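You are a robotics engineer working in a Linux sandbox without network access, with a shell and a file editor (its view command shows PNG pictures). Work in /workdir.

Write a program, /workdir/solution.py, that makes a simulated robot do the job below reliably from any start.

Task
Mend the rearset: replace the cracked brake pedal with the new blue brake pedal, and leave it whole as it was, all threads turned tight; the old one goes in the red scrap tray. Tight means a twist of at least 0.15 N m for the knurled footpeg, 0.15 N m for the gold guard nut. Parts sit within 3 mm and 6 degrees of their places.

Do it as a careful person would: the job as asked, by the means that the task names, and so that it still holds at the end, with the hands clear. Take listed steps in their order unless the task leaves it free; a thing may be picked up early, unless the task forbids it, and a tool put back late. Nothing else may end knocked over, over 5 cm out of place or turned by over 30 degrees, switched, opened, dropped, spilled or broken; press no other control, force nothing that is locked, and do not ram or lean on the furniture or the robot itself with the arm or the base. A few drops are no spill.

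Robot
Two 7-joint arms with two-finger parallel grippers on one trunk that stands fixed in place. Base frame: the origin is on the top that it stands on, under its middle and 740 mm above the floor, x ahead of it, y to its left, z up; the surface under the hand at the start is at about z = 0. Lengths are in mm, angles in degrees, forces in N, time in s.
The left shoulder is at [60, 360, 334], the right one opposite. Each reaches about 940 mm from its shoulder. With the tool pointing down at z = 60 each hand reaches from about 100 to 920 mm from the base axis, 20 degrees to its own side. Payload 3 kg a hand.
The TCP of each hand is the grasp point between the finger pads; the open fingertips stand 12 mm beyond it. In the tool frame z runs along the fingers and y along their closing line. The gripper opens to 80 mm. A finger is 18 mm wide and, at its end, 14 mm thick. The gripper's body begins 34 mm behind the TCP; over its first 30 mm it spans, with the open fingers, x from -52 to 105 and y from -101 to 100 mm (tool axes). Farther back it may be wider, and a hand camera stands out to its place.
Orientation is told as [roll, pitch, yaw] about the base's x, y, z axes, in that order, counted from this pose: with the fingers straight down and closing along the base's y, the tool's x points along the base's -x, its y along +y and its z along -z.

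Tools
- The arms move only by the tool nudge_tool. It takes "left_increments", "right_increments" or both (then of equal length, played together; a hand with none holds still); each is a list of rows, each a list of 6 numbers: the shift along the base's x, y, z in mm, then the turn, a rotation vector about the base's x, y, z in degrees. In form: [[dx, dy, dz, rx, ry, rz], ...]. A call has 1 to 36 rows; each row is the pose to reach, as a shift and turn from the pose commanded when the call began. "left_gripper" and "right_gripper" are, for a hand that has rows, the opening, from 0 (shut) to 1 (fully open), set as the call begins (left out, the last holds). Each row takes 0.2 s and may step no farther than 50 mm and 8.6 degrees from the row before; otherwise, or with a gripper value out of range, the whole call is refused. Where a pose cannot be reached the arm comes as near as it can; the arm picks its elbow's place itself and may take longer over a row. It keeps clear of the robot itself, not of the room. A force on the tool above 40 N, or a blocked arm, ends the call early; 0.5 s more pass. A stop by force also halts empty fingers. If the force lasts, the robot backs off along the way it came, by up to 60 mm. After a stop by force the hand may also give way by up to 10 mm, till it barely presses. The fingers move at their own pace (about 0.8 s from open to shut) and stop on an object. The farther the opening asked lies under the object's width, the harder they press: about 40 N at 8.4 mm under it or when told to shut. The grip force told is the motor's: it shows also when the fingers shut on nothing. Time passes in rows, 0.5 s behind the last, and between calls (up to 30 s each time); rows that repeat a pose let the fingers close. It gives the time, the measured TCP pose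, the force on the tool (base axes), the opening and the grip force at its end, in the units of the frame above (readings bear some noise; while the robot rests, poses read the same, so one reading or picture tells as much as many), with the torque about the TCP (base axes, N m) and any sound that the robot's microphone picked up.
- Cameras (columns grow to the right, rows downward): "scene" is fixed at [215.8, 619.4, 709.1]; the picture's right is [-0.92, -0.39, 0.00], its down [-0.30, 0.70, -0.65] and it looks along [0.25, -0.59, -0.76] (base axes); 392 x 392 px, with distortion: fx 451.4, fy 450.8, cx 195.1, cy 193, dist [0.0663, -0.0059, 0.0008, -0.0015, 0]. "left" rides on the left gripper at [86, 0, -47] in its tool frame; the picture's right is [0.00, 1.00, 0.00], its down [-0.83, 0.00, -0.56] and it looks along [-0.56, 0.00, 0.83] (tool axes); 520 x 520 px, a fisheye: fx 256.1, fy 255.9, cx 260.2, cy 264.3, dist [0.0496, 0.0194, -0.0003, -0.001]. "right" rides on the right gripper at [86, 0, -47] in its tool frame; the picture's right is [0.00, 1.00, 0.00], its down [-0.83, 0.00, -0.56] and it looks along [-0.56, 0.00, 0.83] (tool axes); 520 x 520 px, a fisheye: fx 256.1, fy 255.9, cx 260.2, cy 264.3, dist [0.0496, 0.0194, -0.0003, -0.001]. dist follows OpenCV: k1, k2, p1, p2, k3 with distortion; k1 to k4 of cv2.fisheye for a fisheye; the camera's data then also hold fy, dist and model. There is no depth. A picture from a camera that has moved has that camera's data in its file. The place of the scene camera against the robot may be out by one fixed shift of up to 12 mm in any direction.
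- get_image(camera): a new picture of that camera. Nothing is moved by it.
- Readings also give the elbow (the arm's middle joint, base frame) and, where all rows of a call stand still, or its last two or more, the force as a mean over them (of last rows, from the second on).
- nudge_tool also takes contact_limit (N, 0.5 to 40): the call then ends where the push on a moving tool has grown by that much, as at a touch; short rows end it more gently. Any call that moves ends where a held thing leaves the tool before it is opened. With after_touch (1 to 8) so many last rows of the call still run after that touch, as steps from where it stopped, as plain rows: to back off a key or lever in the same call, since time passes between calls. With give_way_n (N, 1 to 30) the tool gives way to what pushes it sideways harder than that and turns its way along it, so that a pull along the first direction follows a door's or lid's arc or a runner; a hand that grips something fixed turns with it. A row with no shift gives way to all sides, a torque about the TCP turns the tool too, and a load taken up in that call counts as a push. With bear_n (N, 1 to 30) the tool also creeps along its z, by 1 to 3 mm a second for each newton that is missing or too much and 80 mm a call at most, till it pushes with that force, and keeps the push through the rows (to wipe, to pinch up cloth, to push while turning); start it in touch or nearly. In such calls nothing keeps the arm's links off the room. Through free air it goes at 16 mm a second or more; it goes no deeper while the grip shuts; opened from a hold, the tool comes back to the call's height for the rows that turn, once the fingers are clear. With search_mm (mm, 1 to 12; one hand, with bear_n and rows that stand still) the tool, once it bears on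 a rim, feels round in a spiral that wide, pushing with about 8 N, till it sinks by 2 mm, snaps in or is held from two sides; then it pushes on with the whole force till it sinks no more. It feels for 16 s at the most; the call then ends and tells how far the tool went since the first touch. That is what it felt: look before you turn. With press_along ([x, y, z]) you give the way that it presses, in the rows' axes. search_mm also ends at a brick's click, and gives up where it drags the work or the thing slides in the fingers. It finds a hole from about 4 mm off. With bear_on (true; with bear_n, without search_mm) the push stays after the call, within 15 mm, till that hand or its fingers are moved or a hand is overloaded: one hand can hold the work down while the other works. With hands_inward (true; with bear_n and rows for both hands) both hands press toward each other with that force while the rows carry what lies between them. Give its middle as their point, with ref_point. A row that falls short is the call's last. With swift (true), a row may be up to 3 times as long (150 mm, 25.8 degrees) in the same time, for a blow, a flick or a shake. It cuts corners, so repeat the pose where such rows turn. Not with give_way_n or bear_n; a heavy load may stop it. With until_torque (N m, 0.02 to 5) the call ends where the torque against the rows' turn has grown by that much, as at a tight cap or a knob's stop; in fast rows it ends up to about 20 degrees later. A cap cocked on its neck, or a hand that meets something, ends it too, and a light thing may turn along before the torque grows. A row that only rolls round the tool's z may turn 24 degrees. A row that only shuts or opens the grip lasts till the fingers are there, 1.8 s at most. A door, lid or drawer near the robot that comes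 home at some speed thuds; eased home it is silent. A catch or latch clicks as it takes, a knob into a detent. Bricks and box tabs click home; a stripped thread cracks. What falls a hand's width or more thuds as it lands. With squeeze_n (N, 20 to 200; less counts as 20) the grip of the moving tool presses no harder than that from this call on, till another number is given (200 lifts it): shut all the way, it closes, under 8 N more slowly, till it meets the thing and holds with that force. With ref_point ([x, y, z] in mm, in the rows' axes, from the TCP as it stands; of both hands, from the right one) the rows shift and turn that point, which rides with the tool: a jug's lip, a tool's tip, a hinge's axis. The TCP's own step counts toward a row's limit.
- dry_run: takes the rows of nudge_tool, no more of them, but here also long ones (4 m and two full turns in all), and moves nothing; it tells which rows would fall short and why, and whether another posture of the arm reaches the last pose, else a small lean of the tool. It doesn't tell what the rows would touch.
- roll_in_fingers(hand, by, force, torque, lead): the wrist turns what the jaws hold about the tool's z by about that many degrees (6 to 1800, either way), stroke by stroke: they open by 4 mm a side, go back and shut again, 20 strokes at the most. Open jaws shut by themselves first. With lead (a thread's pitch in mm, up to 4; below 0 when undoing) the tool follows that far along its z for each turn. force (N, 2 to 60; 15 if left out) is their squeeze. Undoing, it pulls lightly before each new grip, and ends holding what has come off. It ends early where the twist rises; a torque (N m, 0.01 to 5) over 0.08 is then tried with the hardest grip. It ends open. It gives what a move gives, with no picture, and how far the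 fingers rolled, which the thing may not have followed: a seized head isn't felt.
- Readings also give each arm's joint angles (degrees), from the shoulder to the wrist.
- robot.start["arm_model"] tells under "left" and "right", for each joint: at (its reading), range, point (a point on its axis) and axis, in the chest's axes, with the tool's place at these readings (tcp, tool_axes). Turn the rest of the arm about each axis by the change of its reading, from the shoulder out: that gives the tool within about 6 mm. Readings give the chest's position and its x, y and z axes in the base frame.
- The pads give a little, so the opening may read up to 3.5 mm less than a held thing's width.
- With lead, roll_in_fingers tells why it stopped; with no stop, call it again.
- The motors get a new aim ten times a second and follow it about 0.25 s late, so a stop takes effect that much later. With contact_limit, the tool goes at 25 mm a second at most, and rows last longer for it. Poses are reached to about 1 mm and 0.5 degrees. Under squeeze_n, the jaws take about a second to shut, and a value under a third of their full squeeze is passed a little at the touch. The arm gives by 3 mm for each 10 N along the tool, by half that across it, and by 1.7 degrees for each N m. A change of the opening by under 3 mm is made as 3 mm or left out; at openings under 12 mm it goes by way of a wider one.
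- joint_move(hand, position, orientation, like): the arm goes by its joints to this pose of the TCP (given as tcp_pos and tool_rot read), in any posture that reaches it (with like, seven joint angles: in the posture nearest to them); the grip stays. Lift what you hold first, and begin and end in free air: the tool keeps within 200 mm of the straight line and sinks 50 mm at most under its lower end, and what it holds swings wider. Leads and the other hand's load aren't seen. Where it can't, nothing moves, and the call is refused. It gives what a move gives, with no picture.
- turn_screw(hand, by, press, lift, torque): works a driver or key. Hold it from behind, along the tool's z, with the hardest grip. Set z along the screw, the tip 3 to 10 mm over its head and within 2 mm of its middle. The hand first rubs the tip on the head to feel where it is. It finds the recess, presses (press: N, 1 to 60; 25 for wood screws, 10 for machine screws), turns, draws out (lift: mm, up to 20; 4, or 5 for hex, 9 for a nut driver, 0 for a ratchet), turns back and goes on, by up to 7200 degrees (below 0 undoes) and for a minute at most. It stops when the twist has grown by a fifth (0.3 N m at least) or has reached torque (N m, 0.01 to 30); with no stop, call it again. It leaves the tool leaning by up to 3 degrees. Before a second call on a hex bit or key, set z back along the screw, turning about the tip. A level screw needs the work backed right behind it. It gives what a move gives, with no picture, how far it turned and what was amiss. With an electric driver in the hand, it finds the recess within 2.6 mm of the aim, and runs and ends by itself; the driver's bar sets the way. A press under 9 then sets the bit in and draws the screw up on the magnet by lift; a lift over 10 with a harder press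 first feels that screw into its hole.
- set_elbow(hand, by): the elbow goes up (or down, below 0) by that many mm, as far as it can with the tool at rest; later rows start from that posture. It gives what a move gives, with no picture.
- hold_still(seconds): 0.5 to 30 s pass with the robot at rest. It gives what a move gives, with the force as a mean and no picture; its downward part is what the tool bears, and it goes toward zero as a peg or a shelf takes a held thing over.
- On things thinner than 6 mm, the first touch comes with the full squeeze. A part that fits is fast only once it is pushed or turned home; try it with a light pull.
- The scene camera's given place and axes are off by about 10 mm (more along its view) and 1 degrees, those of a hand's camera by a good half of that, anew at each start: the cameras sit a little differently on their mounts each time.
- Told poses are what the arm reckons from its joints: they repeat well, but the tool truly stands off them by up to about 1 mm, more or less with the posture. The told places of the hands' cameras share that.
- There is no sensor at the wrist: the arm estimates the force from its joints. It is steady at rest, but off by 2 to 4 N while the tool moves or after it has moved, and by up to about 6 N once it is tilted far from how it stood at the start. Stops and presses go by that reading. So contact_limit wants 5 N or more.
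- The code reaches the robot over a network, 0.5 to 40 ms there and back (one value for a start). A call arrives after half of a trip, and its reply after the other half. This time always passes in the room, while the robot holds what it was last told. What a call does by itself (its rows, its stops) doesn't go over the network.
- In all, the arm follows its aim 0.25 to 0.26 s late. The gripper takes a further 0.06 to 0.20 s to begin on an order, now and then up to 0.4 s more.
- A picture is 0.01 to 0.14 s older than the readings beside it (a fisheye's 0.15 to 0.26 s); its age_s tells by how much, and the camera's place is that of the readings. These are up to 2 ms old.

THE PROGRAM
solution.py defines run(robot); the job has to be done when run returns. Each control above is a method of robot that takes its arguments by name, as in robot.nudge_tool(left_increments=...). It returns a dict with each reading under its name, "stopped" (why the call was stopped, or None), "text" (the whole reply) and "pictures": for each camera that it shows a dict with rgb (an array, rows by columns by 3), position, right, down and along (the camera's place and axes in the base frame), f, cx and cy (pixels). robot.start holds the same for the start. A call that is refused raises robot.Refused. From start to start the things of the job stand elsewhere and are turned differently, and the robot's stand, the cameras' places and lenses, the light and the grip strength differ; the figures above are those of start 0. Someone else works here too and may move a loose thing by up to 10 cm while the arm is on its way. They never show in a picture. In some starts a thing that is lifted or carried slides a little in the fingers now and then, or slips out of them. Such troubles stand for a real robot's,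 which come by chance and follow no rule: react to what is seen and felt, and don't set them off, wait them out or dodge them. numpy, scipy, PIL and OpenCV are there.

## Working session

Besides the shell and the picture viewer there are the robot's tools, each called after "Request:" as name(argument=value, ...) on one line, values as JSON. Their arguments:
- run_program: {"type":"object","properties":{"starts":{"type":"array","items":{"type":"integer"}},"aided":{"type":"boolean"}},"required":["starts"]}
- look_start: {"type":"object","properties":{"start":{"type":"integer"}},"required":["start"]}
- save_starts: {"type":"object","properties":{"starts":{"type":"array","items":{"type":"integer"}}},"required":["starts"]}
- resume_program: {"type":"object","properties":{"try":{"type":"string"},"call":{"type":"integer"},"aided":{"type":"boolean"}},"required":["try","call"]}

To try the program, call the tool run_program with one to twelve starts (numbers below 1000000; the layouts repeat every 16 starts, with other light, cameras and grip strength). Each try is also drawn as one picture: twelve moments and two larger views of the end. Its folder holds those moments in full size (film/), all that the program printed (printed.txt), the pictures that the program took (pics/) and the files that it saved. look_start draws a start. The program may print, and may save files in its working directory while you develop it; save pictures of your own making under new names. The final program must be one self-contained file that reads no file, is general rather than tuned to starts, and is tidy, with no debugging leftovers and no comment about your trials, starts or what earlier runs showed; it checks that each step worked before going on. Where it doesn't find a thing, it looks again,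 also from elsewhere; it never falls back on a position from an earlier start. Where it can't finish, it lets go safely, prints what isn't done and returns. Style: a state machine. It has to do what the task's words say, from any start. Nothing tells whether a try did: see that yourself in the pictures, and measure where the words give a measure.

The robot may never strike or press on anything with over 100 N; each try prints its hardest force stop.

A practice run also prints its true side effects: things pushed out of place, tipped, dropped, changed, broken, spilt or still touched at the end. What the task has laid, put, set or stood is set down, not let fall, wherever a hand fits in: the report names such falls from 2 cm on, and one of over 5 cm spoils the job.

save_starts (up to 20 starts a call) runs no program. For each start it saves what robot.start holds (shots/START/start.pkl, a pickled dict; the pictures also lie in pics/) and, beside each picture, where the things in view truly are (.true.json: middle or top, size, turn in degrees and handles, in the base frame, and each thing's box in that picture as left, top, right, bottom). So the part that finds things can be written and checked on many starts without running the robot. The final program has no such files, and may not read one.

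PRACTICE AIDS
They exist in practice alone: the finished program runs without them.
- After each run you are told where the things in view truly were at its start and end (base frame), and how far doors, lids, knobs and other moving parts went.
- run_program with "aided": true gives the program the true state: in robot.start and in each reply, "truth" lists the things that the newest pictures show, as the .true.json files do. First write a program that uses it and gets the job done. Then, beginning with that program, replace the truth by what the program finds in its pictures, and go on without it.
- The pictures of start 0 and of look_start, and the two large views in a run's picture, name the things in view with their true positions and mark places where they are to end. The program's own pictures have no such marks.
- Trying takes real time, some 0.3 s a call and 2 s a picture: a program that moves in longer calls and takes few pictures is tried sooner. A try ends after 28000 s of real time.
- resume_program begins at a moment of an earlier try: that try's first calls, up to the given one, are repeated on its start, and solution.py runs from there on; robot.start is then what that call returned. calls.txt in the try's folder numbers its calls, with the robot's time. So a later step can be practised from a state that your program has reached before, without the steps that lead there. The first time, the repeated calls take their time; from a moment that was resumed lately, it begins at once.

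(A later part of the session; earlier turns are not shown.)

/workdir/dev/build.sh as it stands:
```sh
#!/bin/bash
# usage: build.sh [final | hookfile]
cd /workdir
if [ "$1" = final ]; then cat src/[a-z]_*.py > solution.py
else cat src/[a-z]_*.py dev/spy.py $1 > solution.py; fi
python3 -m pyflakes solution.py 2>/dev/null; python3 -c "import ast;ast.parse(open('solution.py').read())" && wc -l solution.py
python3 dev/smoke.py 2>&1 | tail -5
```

Request:
run_program(starts=[48,49,50,51,52,53,54,55], aided=false)

```text
start 48: the program ran to its end; ended at 1080 s after 461 calls; force stops 0; side effects: none; picture: runs/028_start48/film.png
truly, at the start (base frame, mm): blue brake pedal middle [283.0, -316.0, 23.0], turned -67.0 degrees; heel guard middle [277.0, -8.0, 64.0], turned -100.0 degrees; knurled footpeg middle [241.0, -54.0, 87.0], turned -100.0 degrees; gold guard nut middle [299.0, 11.0, 66.0], turned -100.0 degrees; gold guard nut middle [296.0, -39.0, 66.0], turned -100.0 degrees; cracked brake pedal middle [230.0, -91.0, 53.0], turned -100.0 degrees; red scrap tray top [342.0, 172.0, 4.0], turned -100.0 degrees; rearset leaflet middle [573.0, -127.0, 133.0], turned -107.0 degrees; awning degreaser can middle [714.0, 349.0, 107.0], turned -100.0 degrees; awning silicone spray can middle [545.0, -596.0, 107.0], turned -100.0 degrees; awning copper paste tin middle [426.0, -580.0, 34.0], turned -100.0 degrees; steel drip pan middle [542.0, 380.0, 10.0], turned -100.0 degrees; steel drip pan middle [373.0, -565.0, 10.0], turned -100.0 degrees; red scrap tray middle [342.0, 172.0, 15.0], turned -100.0 degrees
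truly, at the end (base frame, mm): blue brake pedal middle [229.0, -91.0, 53.0], turned -100.0 degrees; heel guard middle [277.0, -8.0, 64.0], turned -100.0 degrees; knurled footpeg middle [241.0, -54.0, 87.0], turned 7.0 degrees; gold guard nut middle [299.0, 11.0, 66.0], turned -27.0 degrees; gold guard nut middle [296.0, -39.0, 66.0], turned -18.0 degrees; cracked brake pedal middle [343.0, 171.0, 27.0], turned 170.0 degrees; red scrap tray top [342.0, 172.0, 4.0], turned -100.0 degrees; awning silicone spray can middle [545.0, -596.0, 107.0], turned -100.0 degrees; awning copper paste tin middle [426.0, -580.0, 34.0], turned -100.0 degrees; steel drip pan middle [373.0, -565.0, 10.0], turned -100.0 degrees

start 49: the program ran to its end; ended at 1216 s after 531 calls; force stops 0; side effects: none; picture: runs/028_start49/film.png
truly, at the start (base frame, mm): blue brake pedal middle [152.0, -222.0, 23.0], turned 4.0 degrees; heel guard middle [262.0, 86.0, 64.0], turned -98.0 degrees; knurled footpeg middle [228.0, 39.0, 87.0], turned -98.0 degrees; gold guard nut middle [284.0, 106.0, 66.0], turned -98.0 degrees; gold guard nut middle [283.0, 56.0, 66.0], turned -98.0 degrees; cracked brake pedal middle [219.0, 1.0, 53.0], turned -98.0 degrees; red scrap tray top [320.0, 269.0, 4.0], turned -98.0 degrees; rearset leaflet middle [584.0, 71.0, 133.0], turned -96.0 degrees; awning degreaser can middle [685.0, 461.0, 107.0], turned -98.0 degrees; red scrap tray middle [320.0, 269.0, 15.0], turned -98.0 degrees; steel drip pan middle [511.0, 485.0, 10.0], turned -98.0 degrees; awning silicone spray can middle [555.0, -490.0, 107.0], turned -98.0 degrees
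truly, at the end (base frame, mm): blue brake pedal middle [219.0, 1.0, 53.0], turned -98.0 degrees; heel guard middle [263.0, 86.0, 64.0], turned -98.0 degrees; knurled footpeg middle [228.0, 39.0, 87.0], turned 2.0 degrees; gold guard nut middle [284.0, 106.0, 66.0], turned 77.0 degrees; gold guard nut middle [283.0, 56.0, 66.0], turned -32.0 degrees; cracked brake pedal middle [321.0, 269.0, 27.0], turned 172.0 degrees; red scrap tray top [320.0, 269.0, 4.0], turned -98.0 degrees; awning silicone spray can middle [555.0, -490.0, 107.0], turned -98.0 degrees; awning copper paste tin middle [435.0, -479.0, 34.0], turned -98.0 degrees
grasp: the jaws shut to 0.0 mm on the guard nut 1

start 50: the program ran to its end; ended at 1251 s after 604 calls; force stops 0; side effects: none; picture: runs/028_start50/film.png
truly, at the start (base frame, mm): blue brake pedal middle [314.0, -302.0, 23.0], turned 114.0 degrees; heel guard middle [286.0, 1.0, 64.0], turned -85.0 degrees; knurled footpeg middle [263.0, -52.0, 87.0], turned -85.0 degrees; gold guard nut middle [302.0, 26.0, 66.0], turned -85.0 degrees; gold guard nut middle [313.0, -23.0, 66.0], turned -85.0 degrees; cracked brake pedal middle [262.0, -91.0, 53.0], turned -85.0 degrees; red scrap tray top [301.0, 193.0, 4.0], turned -85.0 degrees; rearset leaflet middle [606.0, 44.0, 133.0], turned -76.0 degrees; awning silicone spray can middle [700.0, -494.0, 107.0], turned -85.0 degrees; awning copper paste tin middle [581.0, -510.0, 34.0], turned -85.0 degrees; steel drip pan middle [526.0, -510.0, 10.0], turned -85.0 degrees; awning degreaser can middle [613.0, 462.0, 107.0], turned -85.0 degrees; red scrap tray middle [301.0, 193.0, 15.0], turned -85.0 degrees; steel drip pan middle [439.0, 446.0, 10.0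], turned -85.0 degrees
truly, at the end (base frame, mm): blue brake pedal middle [262.0, -91.0, 53.0], turned -85.0 degrees; heel guard middle [286.0, 1.0, 64.0], turned -85.0 degrees; knurled footpeg middle [263.0, -52.0, 87.0], turned 15.0 degrees; gold guard nut middle [302.0, 26.0, 66.0], turned -171.0 degrees; gold guard nut middle [313.0, -23.0, 66.0], turned -25.0 degrees; cracked brake pedal middle [303.0, 193.0, 27.0], turned -174.0 degrees; red scrap tray top [301.0, 193.0, 4.0], turned -85.0 degrees; awning degreaser can middle [613.0, 462.0, 107.0], turned -85.0 degrees; awning copper paste tin middle [581.0, -510.0, 34.0], turned -85.0 degrees; awning silicone spray can middle [700.0, -494.0, 107.0], turned -85.0 degrees
grasp: the left arm can't reach its aim
grasp: the left arm can't reach its aim
grasp: the left arm can't reach its aim
grasp: the left arm can't reach its aim
grasp: the left arm can't reach its aim
grasp: the left arm can't reach its aim
grasp: the left arm can't reach its aim
grasp: the left arm can't reach its aim
grasp: the left arm can't reach its aim
grasp: the left arm can't reach its aim
grasp: the left arm can't reach its aim
grasp: the left arm can't reach its aim
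grasp: the left arm can't reach its aim
grasp: the left arm can't reach its aim
grasp: the left arm can't reach its aim
grasp: the left arm can't reach its aim
grasp: the left arm can't reach its aim
grasp: the left arm can't reach its aim

start 51: the program ran to its end; ended at 1154 s after 487 calls; force stops 1, the hardest at 48 N; side effects: none; picture: runs/028_start51/film.png
truly, at the start (base frame, mm): blue brake pedal middle [338.0, -277.0, 23.0], turned -127.0 degrees; heel guard middle [267.0, -5.0, 64.0], turned -91.0 degrees; knurled footpeg middle [239.0, -56.0, 87.0], turned -91.0 degrees; gold guard nut middle [286.0, 17.0, 66.0], turned -91.0 degrees; gold guard nut middle [291.0, -33.0, 66.0], turned -91.0 degrees; cracked brake pedal middle [234.0, -94.0, 53.0], turned -91.0 degrees; red scrap tray top [302.0, 183.0, 4.0], turned -91.0 degrees; rearset leaflet middle [548.0, 3.0, 133.0], turned -87.0 degrees; awning silicone spray can middle [627.0, -542.0, 107.0], turned -91.0 degrees; awning degreaser can middle [641.0, 418.0, 107.0], turned -91.0 degrees; red scrap tray middle [302.0, 183.0, 15.0], turned -91.0 degrees; awning copper paste tin middle [507.0, -545.0, 34.0], turned -91.0 degrees; steel drip pan middle [466.0, 421.0, 10.0], turned -91.0 degrees; steel drip pan middle [452.0, -539.0, 10.0], turned -91.0 degrees
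truly, at the end (base frame, mm): blue brake pedal middle [234.0, -94.0, 53.0], turned -91.0 degrees; heel guard middle [267.0, -5.0, 64.0], turned -91.0 degrees; knurled footpeg middle [239.0, -56.0, 87.0], turned 13.0 degrees; gold guard nut middle [286.0, 17.0, 66.0], turned -29.0 degrees; gold guard nut middle [291.0, -33.0, 66.0], turned -84.0 degrees; awning silicone spray can middle [627.0, -542.0, 107.0], turned -91.0 degrees; awning copper paste tin middle [507.0, -545.0, 34.0], turned -91.0 degrees; steel drip pan middle [452.0, -539.0, 10.0], turned -91.0 degrees

start 52: the program ran to its end; ended at 1087 s after 453 calls; force stops 0; side effects: none; picture: runs/028_start52/film.png
truly, at the start (base frame, mm): blue brake pedal middle [417.0, -222.0, 23.0], turned -100.0 degrees; heel guard middle [270.0, -49.0, 64.0], turned -81.0 degrees; knurled footpeg middle [252.0, -103.0, 87.0], turned -81.0 degrees; gold guard nut middle [285.0, -23.0, 66.0], turned -81.0 degrees; gold guard nut middle [299.0, -71.0, 66.0], turned -81.0 degrees; cracked brake pedal middle [254.0, -142.0, 53.0], turned -81.0 degrees; red scrap tray top [271.0, 143.0, 4.0], turned -81.0 degrees; awning silicone spray can middle [720.0, -512.0, 107.0], turned -81.0 degrees; awning copper paste tin middle [603.0, -536.0, 34.0], turned -81.0 degrees; steel drip pan middle [548.0, -541.0, 10.0], turned -81.0 degrees; rearset leaflet middle [613.0, -118.0, 133.0], turned -78.0 degrees; awning degreaser can middle [562.0, 435.0, 107.0], turned -81.0 degrees; red scrap tray middle [271.0, 143.0, 15.0], turned -81.0 degrees
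truly, at the end (base frame, mm): blue brake pedal middle [253.0, -142.0, 53.0], turned -81.0 degrees; heel guard middle [270.0, -49.0, 64.0], turned -81.0 degrees; knurled footpeg middle [252.0, -103.0, 87.0], turned 21.0 degrees; gold guard nut middle [285.0, -23.0, 66.0], turned -29.0 degrees; gold guard nut middle [299.0, -71.0, 66.0], turned -19.0 degrees; cracked brake pedal middle [276.0, 128.0, 27.0], turned -170.0 degrees; red scrap tray top [271.0, 143.0, 4.0], turned -81.0 degrees; awning copper paste tin middle [603.0, -536.0, 34.0], turned -81.0 degrees; awning silicone spray can middle [720.0, -512.0, 107.0], turned -81.0 degrees; steel drip pan middle [548.0, -541.0, 10.0], turned -81.0 degrees

start 53: the program ran to its end; ended at 1200 s after 497 calls; force stops 0; side effects: none; picture: runs/028_start53/film.png
truly, at the start (base frame, mm): blue brake pedal middle [359.0, -304.0, 23.0], turned 156.0 degrees; heel guard middle [252.0, 73.0, 64.0], turned -92.0 degrees; knurled footpeg middle [222.0, 23.0, 87.0], turned -92.0 degrees; gold guard nut middle [271.0, 95.0, 66.0], turned -92.0 degrees; gold guard nut middle [275.0, 45.0, 66.0], turned -92.0 degrees; cracked brake pedal middle [216.0, -15.0, 53.0], turned -92.0 degrees; red scrap tray top [291.0, 260.0, 4.0], turned -92.0 degrees; rearset leaflet middle [563.0, 24.0, 133.0], turned -104.0 degrees; awning degreaser can middle [635.0, 487.0, 107.0], turned -92.0 degrees; red scrap tray middle [291.0, 260.0, 15.0], turned -92.0 degrees; steel drip pan middle [460.0, 494.0, 10.0], turned -92.0 degrees; awning silicone spray can middle [599.0, -472.0, 107.0], turned -92.0 degrees
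truly, at the end (base frame, mm): blue brake pedal middle [216.0, -15.0, 53.0], turned -93.0 degrees; heel guard middle [252.0, 72.0, 64.0], turned -92.0 degrees; knurled footpeg middle [222.0, 23.0, 87.0], turned 7.0 degrees; gold guard nut middle [271.0, 95.0, 66.0], turned -39.0 degrees; gold guard nut middle [275.0, 45.0, 66.0], turned -30.0 degrees; cracked brake pedal middle [292.0, 261.0, 27.0], turned 178.0 degrees; red scrap tray top [291.0, 260.0, 4.0], turned -92.0 degrees; awning silicone spray can middle [599.0, -472.0, 107.0], turned -92.0 degrees; awning copper paste tin middle [479.0, -472.0, 34.0], turned -92.0 degrees; steel drip pan middle [460.0, 494.0, 10.0], turned -92.0 degrees

start 54: the program ran to its end; ended at 1640 s after 764 calls; force stops 1, the hardest at 40 N; side effects: none; picture: runs/028_start54/film.png
truly, at the start (base frame, mm): blue brake pedal middle [306.0, -228.0, 23.0], turned -139.0 degrees; heel guard middle [255.0, 32.0, 64.0], turned -82.0 degrees; knurled footpeg middle [235.0, -22.0, 87.0], turned -82.0 degrees; gold guard nut middle [270.0, 57.0, 66.0], turned -82.0 degrees; gold guard nut middle [283.0, 9.0, 66.0], turned -82.0 degrees; cracked brake pedal middle [236.0, -61.0, 53.0], turned -82.0 degrees; red scrap tray top [260.0, 224.0, 4.0], turned -82.0 degrees; awning silicone spray can middle [695.0, -441.0, 107.0], turned -82.0 degrees; rearset leaflet middle [580.0, -72.0, 133.0], turned -84.0 degrees; awning degreaser can middle [557.0, 509.0, 107.0], turned -82.0 degrees; awning copper paste tin middle [577.0, -463.0, 34.0], turned -82.0 degrees; steel drip pan middle [521.0, -466.0, 10.0], turned -82.0 degrees; steel drip pan middle [384.0, 484.0, 10.0], turned -82.0 degrees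; red scrap tray middle [260.0, 224.0, 15.0], turned -82.0 degrees
truly, at the end (base frame, mm): blue brake pedal middle [236.0, -61.0, 53.0], turned -82.0 degrees; heel guard middle [255.0, 32.0, 64.0], turned -82.0 degrees; knurled footpeg middle [235.0, -22.0, 87.0], turned 20.0 degrees; gold guard nut middle [270.0, 57.0, 66.0], turned -44.0 degrees; gold guard nut middle [283.0, 9.0, 67.0], turned -26.0 degrees; cracked brake pedal middle [261.0, 223.0, 27.0], turned -171.0 degrees; red scrap tray top [260.0, 224.0, 4.0], turned -82.0 degrees; awning degreaser can middle [557.0, 509.0, 107.0], turned -82.0 degrees; awning copper paste tin middle [577.0, -463.0, 34.0], turned -82.0 degrees; steel drip pan middle [384.0, 484.0, 10.0], turned -82.0 degrees
carry: the right arm stopped in row 21 (right hand): the held thing left the tool
grasp: the fingers met something above the guard nut 1
grasp: the fingers met something above the guard nut 1
grasp: the fingers met something above the guard nut 1
grasp: the fingers met something above the guard nut 1
grasp: the fingers met something above the guard nut 1
mount: the blue pedal doesn't go over its stud

start 55: the program ran to its end; ended at 1232 s after 520 calls; force stops 1, the hardest at 40 N; side effects: none; picture: runs/028_start55/film.png
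truly, at the start (base frame, mm): blue brake pedal middle [348.0, -87.0, 23.0], turned 64.0 degrees; heel guard middle [210.0, 42.0, 64.0], turned -96.0 degrees; knurled footpeg middle [178.0, -6.0, 87.0], turned -96.0 degrees; gold guard nut middle [231.0, 63.0, 66.0], turned -96.0 degrees; gold guard nut middle [232.0, 13.0, 66.0], turned -96.0 degrees; cracked brake pedal middle [169.0, -43.0, 53.0], turned -96.0 degrees; red scrap tray top [263.0, 227.0, 4.0], turned -96.0 degrees; rearset leaflet middle [531.0, -67.0, 133.0], turned -99.0 degrees; awning degreaser can middle [621.0, 430.0, 107.0], turned -96.0 degrees; red scrap tray middle [263.0, 227.0, 15.0], turned -96.0 degrees; steel drip pan middle [447.0, 449.0, 10.0], turned -96.0 degrees; awning silicone spray can middle [520.0, -524.0, 107.0], turned -96.0 degrees
truly, at the end (base frame, mm): blue brake pedal middle [169.0, -43.0, 53.0], turned -96.0 degrees; heel guard middle [210.0, 43.0, 64.0], turned -96.0 degrees; knurled footpeg middle [178.0, -6.0, 87.0], turned 8.0 degrees; gold guard nut middle [231.0, 63.0, 66.0], turned -80.0 degrees; gold guard nut middle [232.0, 13.0, 66.0], turned -29.0 degrees; cracked brake pedal middle [262.0, 227.0, 27.0], turned 175.0 degrees; red scrap tray top [263.0, 227.0, 4.0], turned -96.0 degrees; awning silicone spray can middle [520.0, -524.0, 107.0], turned -96.0 degrees; awning copper paste tin middle [400.0, -517.0, 34.0], turned -96.0 degrees; awning degreaser can middle [621.0, 430.0, 107.0], turned -96.0 degrees; steel drip pan middle [346.0, -506.0, 10.0], turned -96.0 degrees
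carry: the right arm stopped in row 15 (right hand): the held thing left the tool
carry: the right arm stopped in row 3 (right hand): the held thing left the tool
```

```bash
cd /workdir && ls runs/028_start50 && for s in 48 49 50 51 52 53 54 55; do echo == $s; sort runs/028_start$s/printed.txt | uniq -c; done; head -c 1500 runs/028_start50/calls.txt
```

```text
calls.txt
film
film.png
pics
printed.txt
solution.py
== 48
== 49
      1 grasp: the jaws shut to 0.0 mm on the guard nut 1
== 50
     18 grasp: the left arm can't reach its aim
== 51
== 52
== 53
== 54
      1 carry: the right arm stopped in row 21 (right hand): the held thing left the tool
      5 grasp: the fingers met something above the guard nut 1
      1 mount: the blue pedal doesn't go over its stud
== 55
      1 carry: the right arm stopped in row 15 (right hand): the held thing left the tool
      1 carry: the right arm stopped in row 3 (right hand): the held thing left the tool
1 1.6 s nudge_tool
2 2.9 s nudge_tool
3 3.8 s nudge_tool
4 7.2 s nudge_tool
5 8.2 s nudge_tool
6 11.3 s nudge_tool
7 12.6 s nudge_tool
8 13.6 s hold_still
9 13.6 s get_image
10 14.5 s nudge_tool
11 16.6 s nudge_tool
12 17.6 s nudge_tool
13 18.6 s hold_still
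14 18.6 s get_image
15 19.5 s nudge_tool
16 24.0 s nudge_tool
17 24.9 s nudge_tool
18 25.9 s hold_still
19 25.9 s get_image
20 29.0 s nudge_tool
21 30.6 s nudge_tool
22 31.6 s hold_still
23 31.6 s get_image
24 35.0 s nudge_tool
25 36.0 s hold_still
26 36.0 s get_image
27 39.4 s nudge_tool
28 40.4 s hold_still
29 40.4 s get_image
30 43.8 s nudge_tool
31 44.8 s hold_still
32 44.8 s get_image
33 47.3 s nudge_tool
34 51.6 s nudge_tool
35 52.5 s nudge_tool
36 57.0 s nudge_tool
37 58.4 s nudge_tool
38 59.4 s hold_still
39 59.4 s get_image
40 60.3 s nudge_tool
41 62.4 s nudge_tool
42 63.3 s nudge_tool
43 64.3 s hold_still
44 64.3 s get_image
45 65.3 s nudge_tool
46 69.8 s nudge_tool
47 70.7 s nudge_tool
48 71.7 s hold_still
49 71.7 s get_image
50 75.1 s nudge_tool
51 76.6 s nudge_tool
52 77.6 s hold_still
53 77.6 s get_image
54 81.0 s nudge_tool
55 82.0 s hold_still
56 82.0 s get_image
57 85.4 s nudge_tool
58 86.4 s hold_still
59 86.4 s get_image
60 89.8 s nudge_tool
61 90.8 s hold_still
62 90.8 s get_image
63 93.0 s nudge_tool
64 98.1 s nudge_tool
65 101.3 s nudge_tool
66 102.2 s nudge_tool
67 104.3 s nudge_tool
68 106.4 s nudge_tool
69 107.5 s nudge_tool
70 112.8 s nudge_tool
71 114.2 s nudge_tool
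72 117.7 s nudge_tool
73 118.6
```

View /workdir/runs/028_start51/film.png

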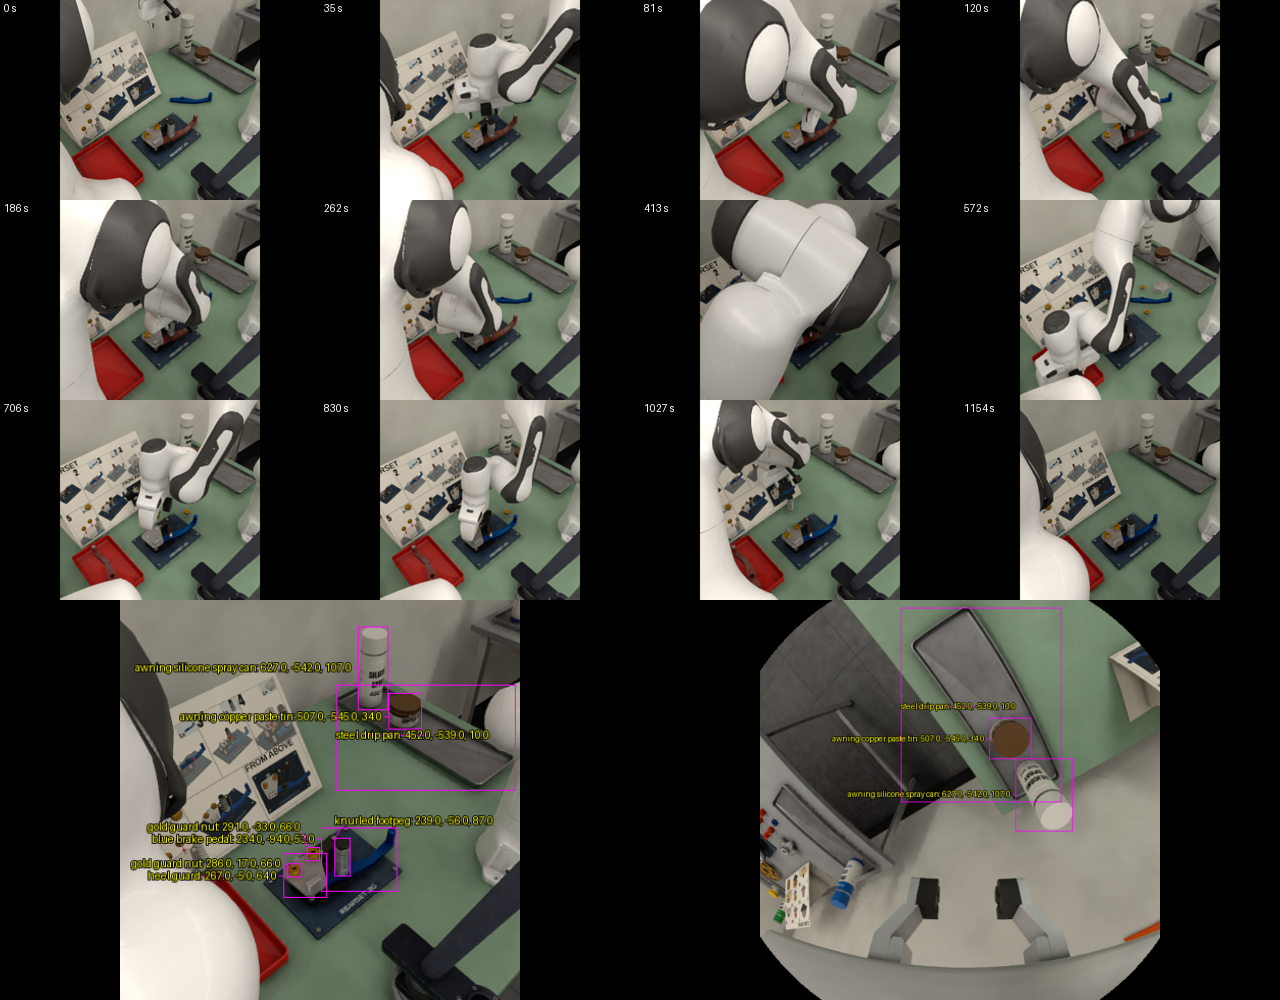

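```bash
cd /workdir && dev/build.sh && cat dev/spy.py && cat dev/lg.sh && grep -n -i "stop\|force" runs/028_start51/calls.txt | head
```

```text
1557 solution.py
smoke ok


# ---- development wrapper
import pickle as _pk, time as _tm, traceback as _tb
np.set_printoptions(suppress=True, linewidth=220)
def _P(p): return None if p is None else np.r_[p.p, p.angles].round(2).tolist()
class Spy:
    def __init__(s, robot):
        s.robot, s.start, s.Refused = robot, robot.start, robot.Refused
        s.f = open("log.txt", "w", buffering=1); s.n = 0; s.job = None; s.state = ""; s.t = 0; s.meta = []; s.truth = None; s.dry = False
    def log(s, *a): s.f.write(" ".join(map(str, a)) + "\n")
    def true(s):
        j = s.job
        if not (s.truth and j.part): return
        key = {"footpeg": "footpeg", "heel guard": "heel", "cracked pedal": "cracked", "blue pedal": "blue"}.get(j.part.name, "nut")
        for t in s.truth:
            if key in t["name"] and "centre" in t:
                s.log("      T", key, t["centre"], t["yaw"], "tilt", t["tilt"], t["foot_top_z"], "inhand", j.arm.pose.inverse()(t["centre"]).round(1), round(wrap(t["yaw"] - j.arm.here[5]), 1))
    def __getattr__(s, name):
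        def call(**kw):
            try: r = getattr(s.robot, name)(**kw)
            except s.Refused as e:
                s.log("REFUSED", name, e); raise
            s.n += 1; s.t = r.get("time_s", s.t); s.truth = r.get("truth") or s.truth
            if name == "get_image":
                j = s.job; arm = next(a for a in j.arms if a.name == kw["camera"]) if kw["camera"] != "scene" else j.arm
                s.truth = r.get("truth")
                s.meta.append(dict(n=s.n, cam=kw["camera"], state=s.state, part=j.part and j.part.name, here=arm.here, open=arm.opening, mount=_P(arm.mount), jig=_P(arm.jig), grip=_P(j.grip and j.grip.hand), truth=s.truth,
                                   poses={p.name: (_P(p.pose), p.place) for p in j.parts}, pic={k: v for k, v in r["pictures"][kw["camera"]].items() if k != "rgb"}))
                _pk.dump(s.meta, open("meta.pkl", "wb"))
                s.log("  %d PIC %s" % (s.n, kw["camera"]))
                return r
            if name == "dry_run":
                if "fall short" in r["text"] or not s.dry: s.log("  %d dry" % s.n, r["text"][:260])
                s.dry = True; return r
            h = kw.get("hand") or next((k.split("_")[0] for k in kw if k.endswith("_increments")), None)
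            if h:
                rows = kw.get(h + "_increments"); opt = {k.replace(h + "_", ""): (round(v, 2) if isinstance(v, float) else v) for k, v in kw.items() if not k.endswith("_increments") and k != "hand"}
                skip = ("stopped", "text", "time_s", "truth", "pictures", "chest", "left_", "right_", "arm_model")
                ex = {k[:40]: str(v)[:90] for k, v in r.items() if not k.startswith(skip) and "joints allow" not in k and not k.startswith(("head pan", "stops so"))}
                s.log("  %d %.0f %s %s" % (s.n, s.t, h[0].upper(), name[:4]), "%dx%s" % (len(rows), np.round(rows[-1], 1).tolist()) if rows else "", opt or "", "->", r[h + "_tcp_pos"], r[h + "_tool_rot"],
                      "F", r[h + "_force"], "op", r[h + "_opening"], "j", np.round(r[h + "_joint angles"]).astype(int).tolist(), (r["stopped"] or "")[:150], ex or "")
            return r
        return call
def run(robot):
    global print
    import builtins, warnings, collections; warnings.simplefilter("ignore")
    spy = Spy(robot); job = spy.job = Job(spy); t0 = _tm.time(); said = collections.Counter()
    def print(*a): said[" ".join(map(str, a))[-600:] if "Traceback" in str(a) or "Error" in str(a) else " ".join(map(str, a))[:70]] += 1
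    def wrapped(name, method):
        def state():
            if spy.t > LIMIT: print("dev stop"); raise StopIteration
            spy.state = name; c0 = _tm.process_time()
            spy.log(name.upper(), job.part.name if job.part else "", "t=%.0f" % spy.t)
            try: nxt = method()
            except Trouble as e:
                spy.log("TROUBLE", e); spy.true(); raise
            if name == "survey":
                for a in job.arms: spy.log("   cal", a.name, _P(a.mount), _P(a.jig))
            if name in ("plan", "sight", "grasp", "carry", "search", "verify", "unscrew") and job.part:
                spy.log("   =", job.arm.name, job.part.name, job.part.place, "pose", _P(job.part.pose), "grip", _P(job.grip and job.grip.hand), "aside" if job.aside else "", "goal", _P(job.goal), job.bound_for, "cpu %.1f" % (_tm.process_time() - c0))
            if name != 'plan': spy.true()
            DEV(job, spy, name, nxt)
            return nxt
        return state
    for st in State:
        if st is not State.DONE: setattr(job, st.name.lower(), wrapped(st.name.lower(), getattr(job, st.name.lower())))
    try: SETUP(job, spy); job.run()
    except StopIteration: pass
    except Exception:
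        spy.log(_tb.format_exc()); print(_tb.format_exc()[-600:])
    builtins.print(" | ".join(k + (" x%d" % n if n > 1 else "") for k, n in said.items() if k != "carry: -").replace("the ", "")[:900])
LIMIT = 2300
def DEV(job, spy, name, nxt): pass
def SETUP(job, spy): pass
#!/bin/bash
# compact view of a log on stdin
sed -E -e 's/stopped in row ([0-9]+) \((left|right) hand\): /S\1 /; s/the force on the tool changed by as much as was asked.*/touch/; s/\[|\]|,|\x27//g; s/ nudg//; s/squeeze_n: 200 //; s/contact_limit/cl/; s/-0\.0 /0 /g; s/\.0\b//g; s/ +/ /g' | cut -c1-${1:-230}
```

Request:
run_program(starts=[50,51,54,55], aided=true)

```text
start 50: the program ran to its end; ended at 1268 s after 619 calls; force stops 0; side effects: none; picture: runs/029_start50/film.png
truly, at the start (base frame, mm): blue brake pedal middle [314.0, -302.0, 23.0], turned 114.0 degrees; heel guard middle [286.0, 1.0, 64.0], turned -85.0 degrees; knurled footpeg middle [263.0, -52.0, 87.0], turned -85.0 degrees; gold guard nut middle [302.0, 26.0, 66.0], turned -85.0 degrees; gold guard nut middle [313.0, -23.0, 66.0], turned -85.0 degrees; cracked brake pedal middle [262.0, -91.0, 53.0], turned -85.0 degrees; red scrap tray top [301.0, 193.0, 4.0], turned -85.0 degrees; rearset leaflet middle [606.0, 44.0, 133.0], turned -76.0 degrees; awning silicone spray can middle [700.0, -494.0, 107.0], turned -85.0 degrees; awning copper paste tin middle [581.0, -510.0, 34.0], turned -85.0 degrees; steel drip pan middle [526.0, -510.0, 10.0], turned -85.0 degrees; awning degreaser can middle [613.0, 462.0, 107.0], turned -85.0 degrees; red scrap tray middle [301.0, 193.0, 15.0], turned -85.0 degrees; steel drip pan middle [439.0, 446.0, 10.0], turned -85.0 degrees
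truly, at the end (base frame, mm): blue brake pedal middle [262.0, -91.0, 53.0], turned -85.0 degrees; heel guard middle [286.0, 2.0, 64.0], turned -85.0 degrees; knurled footpeg middle [263.0, -52.0, 87.0], turned 16.0 degrees; gold guard nut middle [302.0, 26.0, 66.0], turned -168.0 degrees; gold guard nut middle [313.0, -23.0, 66.0], turned -26.0 degrees; cracked brake pedal middle [302.0, 192.0, 27.0], turned -174.0 degrees; red scrap tray top [301.0, 193.0, 4.0], turned -85.0 degrees; awning degreaser can middle [613.0, 462.0, 107.0], turned -85.0 degrees; awning copper paste tin middle [581.0, -510.0, 34.0], turned -85.0 degrees; awning silicone spray can middle [700.0, -494.0, 107.0], turned -85.0 degrees
grasp: left arm can't reach its aim x18 | carry: right arm stopped in row 3 (right hand): held thing lef

start 51: the program ran to its end; ended at 1127 s after 464 calls; force stops 0; side effects: none; picture: runs/029_start51/film.png
truly, at the start (base frame, mm): blue brake pedal middle [338.0, -277.0, 23.0], turned -127.0 degrees; heel guard middle [267.0, -5.0, 64.0], turned -91.0 degrees; knurled footpeg middle [239.0, -56.0, 87.0], turned -91.0 degrees; gold guard nut middle [286.0, 17.0, 66.0], turned -91.0 degrees; gold guard nut middle [291.0, -33.0, 66.0], turned -91.0 degrees; cracked brake pedal middle [234.0, -94.0, 53.0], turned -91.0 degrees; red scrap tray top [302.0, 183.0, 4.0], turned -91.0 degrees; rearset leaflet middle [548.0, 3.0, 133.0], turned -87.0 degrees; awning silicone spray can middle [627.0, -542.0, 107.0], turned -91.0 degrees; awning degreaser can middle [641.0, 418.0, 107.0], turned -91.0 degrees; red scrap tray middle [302.0, 183.0, 15.0], turned -91.0 degrees; awning copper paste tin middle [507.0, -545.0,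 34.0], turned -91.0 degrees; steel drip pan middle [466.0, 421.0, 10.0], turned -91.0 degrees; steel drip pan middle [452.0, -539.0, 10.0], turned -91.0 degrees
truly, at the end (base frame, mm): blue brake pedal middle [234.0, -94.0, 53.0], turned -91.0 degrees; heel guard middle [267.0, -6.0, 64.0], turned -91.0 degrees; knurled footpeg middle [239.0, -56.0, 87.0], turned 13.0 degrees; gold guard nut middle [286.0, 17.0, 66.0], turned -43.0 degrees; gold guard nut middle [291.0, -33.0, 66.0], turned 7.0 degrees; awning silicone spray can middle [627.0, -542.0, 107.0], turned -91.0 degrees; awning copper paste tin middle [507.0, -545.0, 34.0], turned -91.0 degrees; steel drip pan middle [452.0, -539.0, 10.0], turned -91.0 degrees

start 54: the program ran to its end; ended at 1170 s after 491 calls; force stops 0; side effects: none; picture: runs/029_start54/film.png
truly, at the start (base frame, mm): blue brake pedal middle [306.0, -228.0, 23.0], turned -139.0 degrees; heel guard middle [255.0, 32.0, 64.0], turned -82.0 degrees; knurled footpeg middle [235.0, -22.0, 87.0], turned -82.0 degrees; gold guard nut middle [270.0, 57.0, 66.0], turned -82.0 degrees; gold guard nut middle [283.0, 9.0, 66.0], turned -82.0 degrees; cracked brake pedal middle [236.0, -61.0, 53.0], turned -82.0 degrees; red scrap tray top [260.0, 224.0, 4.0], turned -82.0 degrees; awning silicone spray can middle [695.0, -441.0, 107.0], turned -82.0 degrees; rearset leaflet middle [580.0, -72.0, 133.0], turned -84.0 degrees; awning degreaser can middle [557.0, 509.0, 107.0], turned -82.0 degrees; awning copper paste tin middle [577.0, -463.0, 34.0], turned -82.0 degrees; steel drip pan middle [521.0, -466.0, 10.0], turned -82.0 degrees; steel drip pan middle [384.0, 484.0, 10.0], turned -82.0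 degrees; red scrap tray middle [260.0, 224.0, 15.0], turned -82.0 degrees
truly, at the end (base frame, mm): blue brake pedal middle [236.0, -61.0, 53.0], turned -82.0 degrees; heel guard middle [254.0, 32.0, 64.0], turned -82.0 degrees; knurled footpeg middle [235.0, -22.0, 87.0], turned 20.0 degrees; gold guard nut middle [270.0, 57.0, 66.0], turned -33.0 degrees; gold guard nut middle [283.0, 9.0, 66.0], turned 14.0 degrees; cracked brake pedal middle [259.0, 223.0, 27.0], turned -171.0 degrees; red scrap tray top [260.0, 224.0, 4.0], turned -82.0 degrees; awning degreaser can middle [557.0, 509.0, 107.0], turned -82.0 degrees; awning copper paste tin middle [577.0, -463.0, 34.0], turned -82.0 degrees
lay: guard nut 1 has left fingers

start 55: the program ran to its end; ended at 1183 s after 485 calls; force stops 1, the hardest at 52 N; side effects: none; picture: runs/029_start55/film.png
truly, at the start (base frame, mm): blue brake pedal middle [348.0, -87.0, 23.0], turned 64.0 degrees; heel guard middle [210.0, 42.0, 64.0], turned -96.0 degrees; knurled footpeg middle [178.0, -6.0, 87.0], turned -96.0 degrees; gold guard nut middle [231.0, 63.0, 66.0], turned -96.0 degrees; gold guard nut middle [232.0, 13.0, 66.0], turned -96.0 degrees; cracked brake pedal middle [169.0, -43.0, 53.0], turned -96.0 degrees; red scrap tray top [263.0, 227.0, 4.0], turned -96.0 degrees; rearset leaflet middle [531.0, -67.0, 133.0], turned -99.0 degrees; awning degreaser can middle [621.0, 430.0, 107.0], turned -96.0 degrees; red scrap tray middle [263.0, 227.0, 15.0], turned -96.0 degrees; steel drip pan middle [447.0, 449.0, 10.0], turned -96.0 degrees; awning silicone spray can middle [520.0, -524.0, 107.0], turned -96.0 degrees
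truly, at the end (base frame, mm): blue brake pedal middle [169.0, -43.0, 53.0], turned -97.0 degrees; heel guard middle [211.0, 42.0, 64.0], turned -96.0 degrees; knurled footpeg middle [178.0, -6.0, 87.0], turned 7.0 degrees; gold guard nut middle [231.0, 63.0, 66.0], turned -38.0 degrees; gold guard nut middle [232.0, 13.0, 66.0], turned -28.0 degrees; cracked brake pedal middle [263.0, 226.0, 27.0], turned 175.0 degrees; red scrap tray top [263.0, 227.0, 4.0], turned -96.0 degrees; awning silicone spray can middle [520.0, -524.0, 107.0], turned -96.0 degrees; awning copper paste tin middle [400.0, -517.0, 34.0], turned -96.0 degrees; awning degreaser can middle [621.0, 430.0, 107.0], turned -96.0 degrees; steel drip pan middle [346.0, -506.0, 10.0], turned -96.0 degrees
carry: right arm stopped in row 3 (right hand): held thing lef
```

```bash
cd /workdir && L=runs/029_start50/log.txt; n=$(grep -n TROUBLE $L | head -1 | cut -d: -f1); sed -n "$((n-28)),$((n+32))p" $L | dev/lg.sh 220; grep -n TROUBLE $L | tail -3
```

```text
 T cracked 303 192 58 -174 tilt 1 33 82 inhand -37.6 -1.9 8.1 -171.5
LAY cracked pedal t=555
 276 557 R 7x-0.4 0.1 -25.8 0.2 0.1 -0.2 {cl: 9} -> 340.1 192.7 23.7 -0.3 0 -3 F -0.6 -0.4 0.4 op 29.2 j 50 42 13 109 -17 32 77 
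 277 559 R 15x0.1 -0.4 -15.6 0.2 0.1 0.3 {cl: 6} -> 340.1 192.3 18.6 0.2 0.1 -2.5 F -0.2 -0.8 2.5 op 29.2 j 50 42 13 109 -17 31 77 S10 touch
 T cracked 302 192 27 -174 tilt 0 4 50 inhand -38.1 -1.9 8.3 -171.5
RELEASE cracked pedal t=559
 278 560 R 1x0 0 0 0 0 0 {gripper: 0.59} -> 340.2 192.3 18.5 0.2 0.1 -2.5 F 0.2 -0.7 1.9 op 47.3 j 50 42 13 109 -17 31 77 
 279 561 R 4x0 0 45 0 0 0 -> 339.7 192.2 64 0.2 0.1 -2.6 F 2.3 -0.9 2 op 47.3 j 48 36 15 111 -15 34 76 
 T cracked 302 192 27 -174 tilt 0 4 50 inhand -37.6 -2. -37.1 -171.4
VERIFY cracked pedal t=561
 280 563 R 6x0 0 206 0 0 0 -> 340.3 191.9 269.2 0.2 0 -2.6 F 0.2 -0.3 -0.3 op 47.3 j 45 16 20 108 -6 57 70 
 282 PIC right
 = right cracked pedal tray pose 340.19 192.33 4 0 0 -174.71 grip 0 0 14.1 -0.1 0.1 172.06 goal 340.19 192.33 4 0 0 -174.71 tray cpu 0.2
 T cracked 302 192 27 -174 tilt 0 4 50 inhand -38.1 -2.6 -243. -171.4
PLAN cracked pedal t=564
 283 566 R 5x0 0 136.5 0 0 0 -> 340.2 191.5 406.3 0.2 0 -2.6 F 1.1 0.3 1.8 op 47.3 j 44 11 21 94 -4 75 68 
 284 571 R 23x195.9 -663.9 23.7 -0.2 0 -25.2 -> 535.9 -471.8 429.8 -0.3 0.1 -27.7 F 1.2 -1.2 0.7 op 47.3 j 3 -13 -15 118 -4 75 18 
 285 573 R 7x-105.9 -148.2 0.2 0.2 -0.2 -7.3 -> 430.1 -619.7 429.6 0.3 0.1 -34.9 F 1.7 0.8 1.8 op 47.3 j -4 -22 -26 125 -10 76 8 
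 = left blue pedal table pose 325.42 -338.12 0 0 0 113.59 grip 0 0 14 0 0 -8 goal 340.19 192.33 4 0 0 -174.71 tray cpu 0.1
SIGHT blue pedal t=573
 286 578 L 23x174.3 -496.3 0 0.1 0.2 -163.2 -> 603.4 122.8 429.9 0 -0.2 -128.4 F 1.3 -0.1 1.9 op 29.2 j 133 -35 -89 95 -35 86 -82 
 287 580 L 23x-280.8 -411.6 -219.1 0 -0.2 -123.5 -> 532.8 -67 429.5 0.5 0.3 -179.9 F -0.5 -0.1 2.1 op 29.2 j 164 -45 -92 84 -45 93 -112 {left hand out of reach approached as fa: row 8 (row 8: joint 1 at its end (1 is at 
 289 PIC left
 = left blue pedal table pose 325.76 -338.59 0 0 0 113.13 grip 0 0 14 0 0 -8 goal 340.19 192.33 4 0 0 -174.71 tray cpu 0.3
 T blue 314 -302 23 114 tilt 0 0 46 inhand 220.6 231.2 -407.6 -66.1
GRASP blue pedal t=581
 290 582 L 1x0 0 0 0 0 0 {gripper: 0.59} -> 532.8 -66.9 429.3 0.5 0.2 -179.9 F -0.5 -0.2 2.1 op 47.3 j 164 -45 -92 84 -45 93 -112 
 291 583 L 17x-207 -271.7 -249.3 0.6 -0.2 -75 -> 532.8 -66.9 429.3 0.5 0.2 -179.9 F -0.5 -0.2 2.1 op 47.3 j 164 -45 -92 84 -45 93 -112 {left hand out of reach approached as fa: row 1 (row 1: joint 1 at its end (1 is at t
TROUBLE the left arm cant reach its aim
 T blue 314 -302 23 114 tilt 0 0 46 inhand 220.6 231.2 -407.6 -66.1
RECOVER blue pedal t=583
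 292 584 L 2x0 0 0.7 0 0 0 -> 533.1 -66.9 430.5 0.5 0.2 -179.9 F -0.4 -0.7 2.7 op 47.3 j 164 -45 -92 83 -45 93 -112 
 T blue 314 -302 23 114 tilt 0 0 46 inhand 220.9 231.2 -408.8 -66.1
PLAN blue pedal t=584
 = left blue pedal table pose 325.76 -338.59 0 0 0 113.13 grip 123 -7.7 36 0 0 60 aside goal 340.19 192.33 4 0 0 -174.71 tray cpu 0.1
SIGHT blue pedal t=584
 293 585 L 15x-293.3 -150.2 -250.5 0.5 0.2 -7 -> 531.5 -68.6 430.6 0.5 0.2 -179.8 F 1.7 1.6 2.8 op 47.3 j 164 -44 -93 84 -44 92 -113 {left hand out of reach approached as fa: row 1 (row 1: joint 1 at its end (1 is at the
 295 PIC left
 = left blue pedal table pose 325.27 -338.07 0 0 0 113.1 grip 123 -7.7 36 0 0 60 aside goal 340.19 192.33 4 0 0 -174.71 tray cpu 0.2
 T blue 314 -302 23 114 tilt 0 0 46 inhand 219.6 229.2 -409.1 -66.2
GRASP blue pedal t=586
 296 587 L 1x0 0 0 0 0 0 {gripper: 0.41} -> 531.4 -68.5 430.8 0.5 0.2 -179.8 F 1.8 1.6 2.6 op 33.2 j 164 -44 -93 84 -44 92 -113 
 297 588 L 14x-247.3 -153.4 -250.8 0.5 0.2 -7.1 -> 529.8 -70.2 431 0.5 0.2 -179.9 F 2.2 0.8 1.7 op 33.2 j 164 -44 -93 84 -44 92 -112 {left hand out of reach approached as fa: row 1 (row 1: joint 1 at its end (1 is at the
TROUBLE the left arm cant reach its aim
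 T blue 314 -302 23 114 tilt 0 0 46 inhand 217.6 227.9 -409.2 -66.1
RECOVER blue pedal t=588
 298 589 L 2x0 0 -1 0 0 0 -> 529.3 -70 430.7 0.5 0.2 -179.9 F 2.9 1 3.3 op 33.2 j 164 -44 -93 84 -44 92 -112 
 T blue 314 -302 23 114 tilt 0 0 46 inhand 217.1 228.1 -409. -66.1
PLAN blue pedal t=589
 = left blue pedal table pose 325.27 -338.07 0 0 0 113.1 grip 123 -7.7 36 0 0 105 aside goal 340.19 192.33 4 0 0 -174.71 tray cpu 0.1
SIGHT blue pedal t=589
 299 590 L 15x-275.1 -176.4 -250.7 0.4 0.4 38.6 -> 527.2 -72.1 430.4 0.5 0.2 -179.9 F 1.7 0.2 2.9 op 33.2 j 164 -44 -93 84 -44 92 -112 {left hand out of reach approached as fa: row 1 (row 1: joint 1 at its end (1 is at t
 301 PIC left
 = left blue pedal table pose 325.68 -338.48 0 0 0 113.06 grip 123 -7.7 36 0 0 105 aside goal 340.19 192.33 4 0 0 -174.71 tray cpu 0.2
 T blue 314 -302 23 114 tilt 0 0 46 inhand 215. 226.1 -408.6 -66.1
GRASP blue pedal t=591
 302 592 L 14x-242.6 -150.3 -250.4 0.4 0.4 38 -> 525.1 -73.4 430.1 0.8 0.2 -179 F 2 0.4 2.5 op 33.2 j 164 -44 -93 84 -44 92 -111 {left hand out of reach approached as fa: row 1 (row 1: joint 1 at its end (1 is at the sho
TROUBLE the left arm cant reach its aim
 T blue 314 -302 23 114 tilt 0 0 46 inhand 216.5 219.2 -409.4 -67
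RECOVER blue pedal t=592
 303 592 L 2x0 0 -0.1 0 0 0 -> 525.2 -73.3 430.1 0.8 0.2 -179 F 1.9 0.4 2.5 op 33.2 j 164 -44 -93 84 -44 92 -111 
634:TROUBLE the left arm can't reach its aim
648:TROUBLE the left arm can't reach its aim
723:TROUBLE the right arm stopped in row 3 (right hand): the held thing left the tool
```

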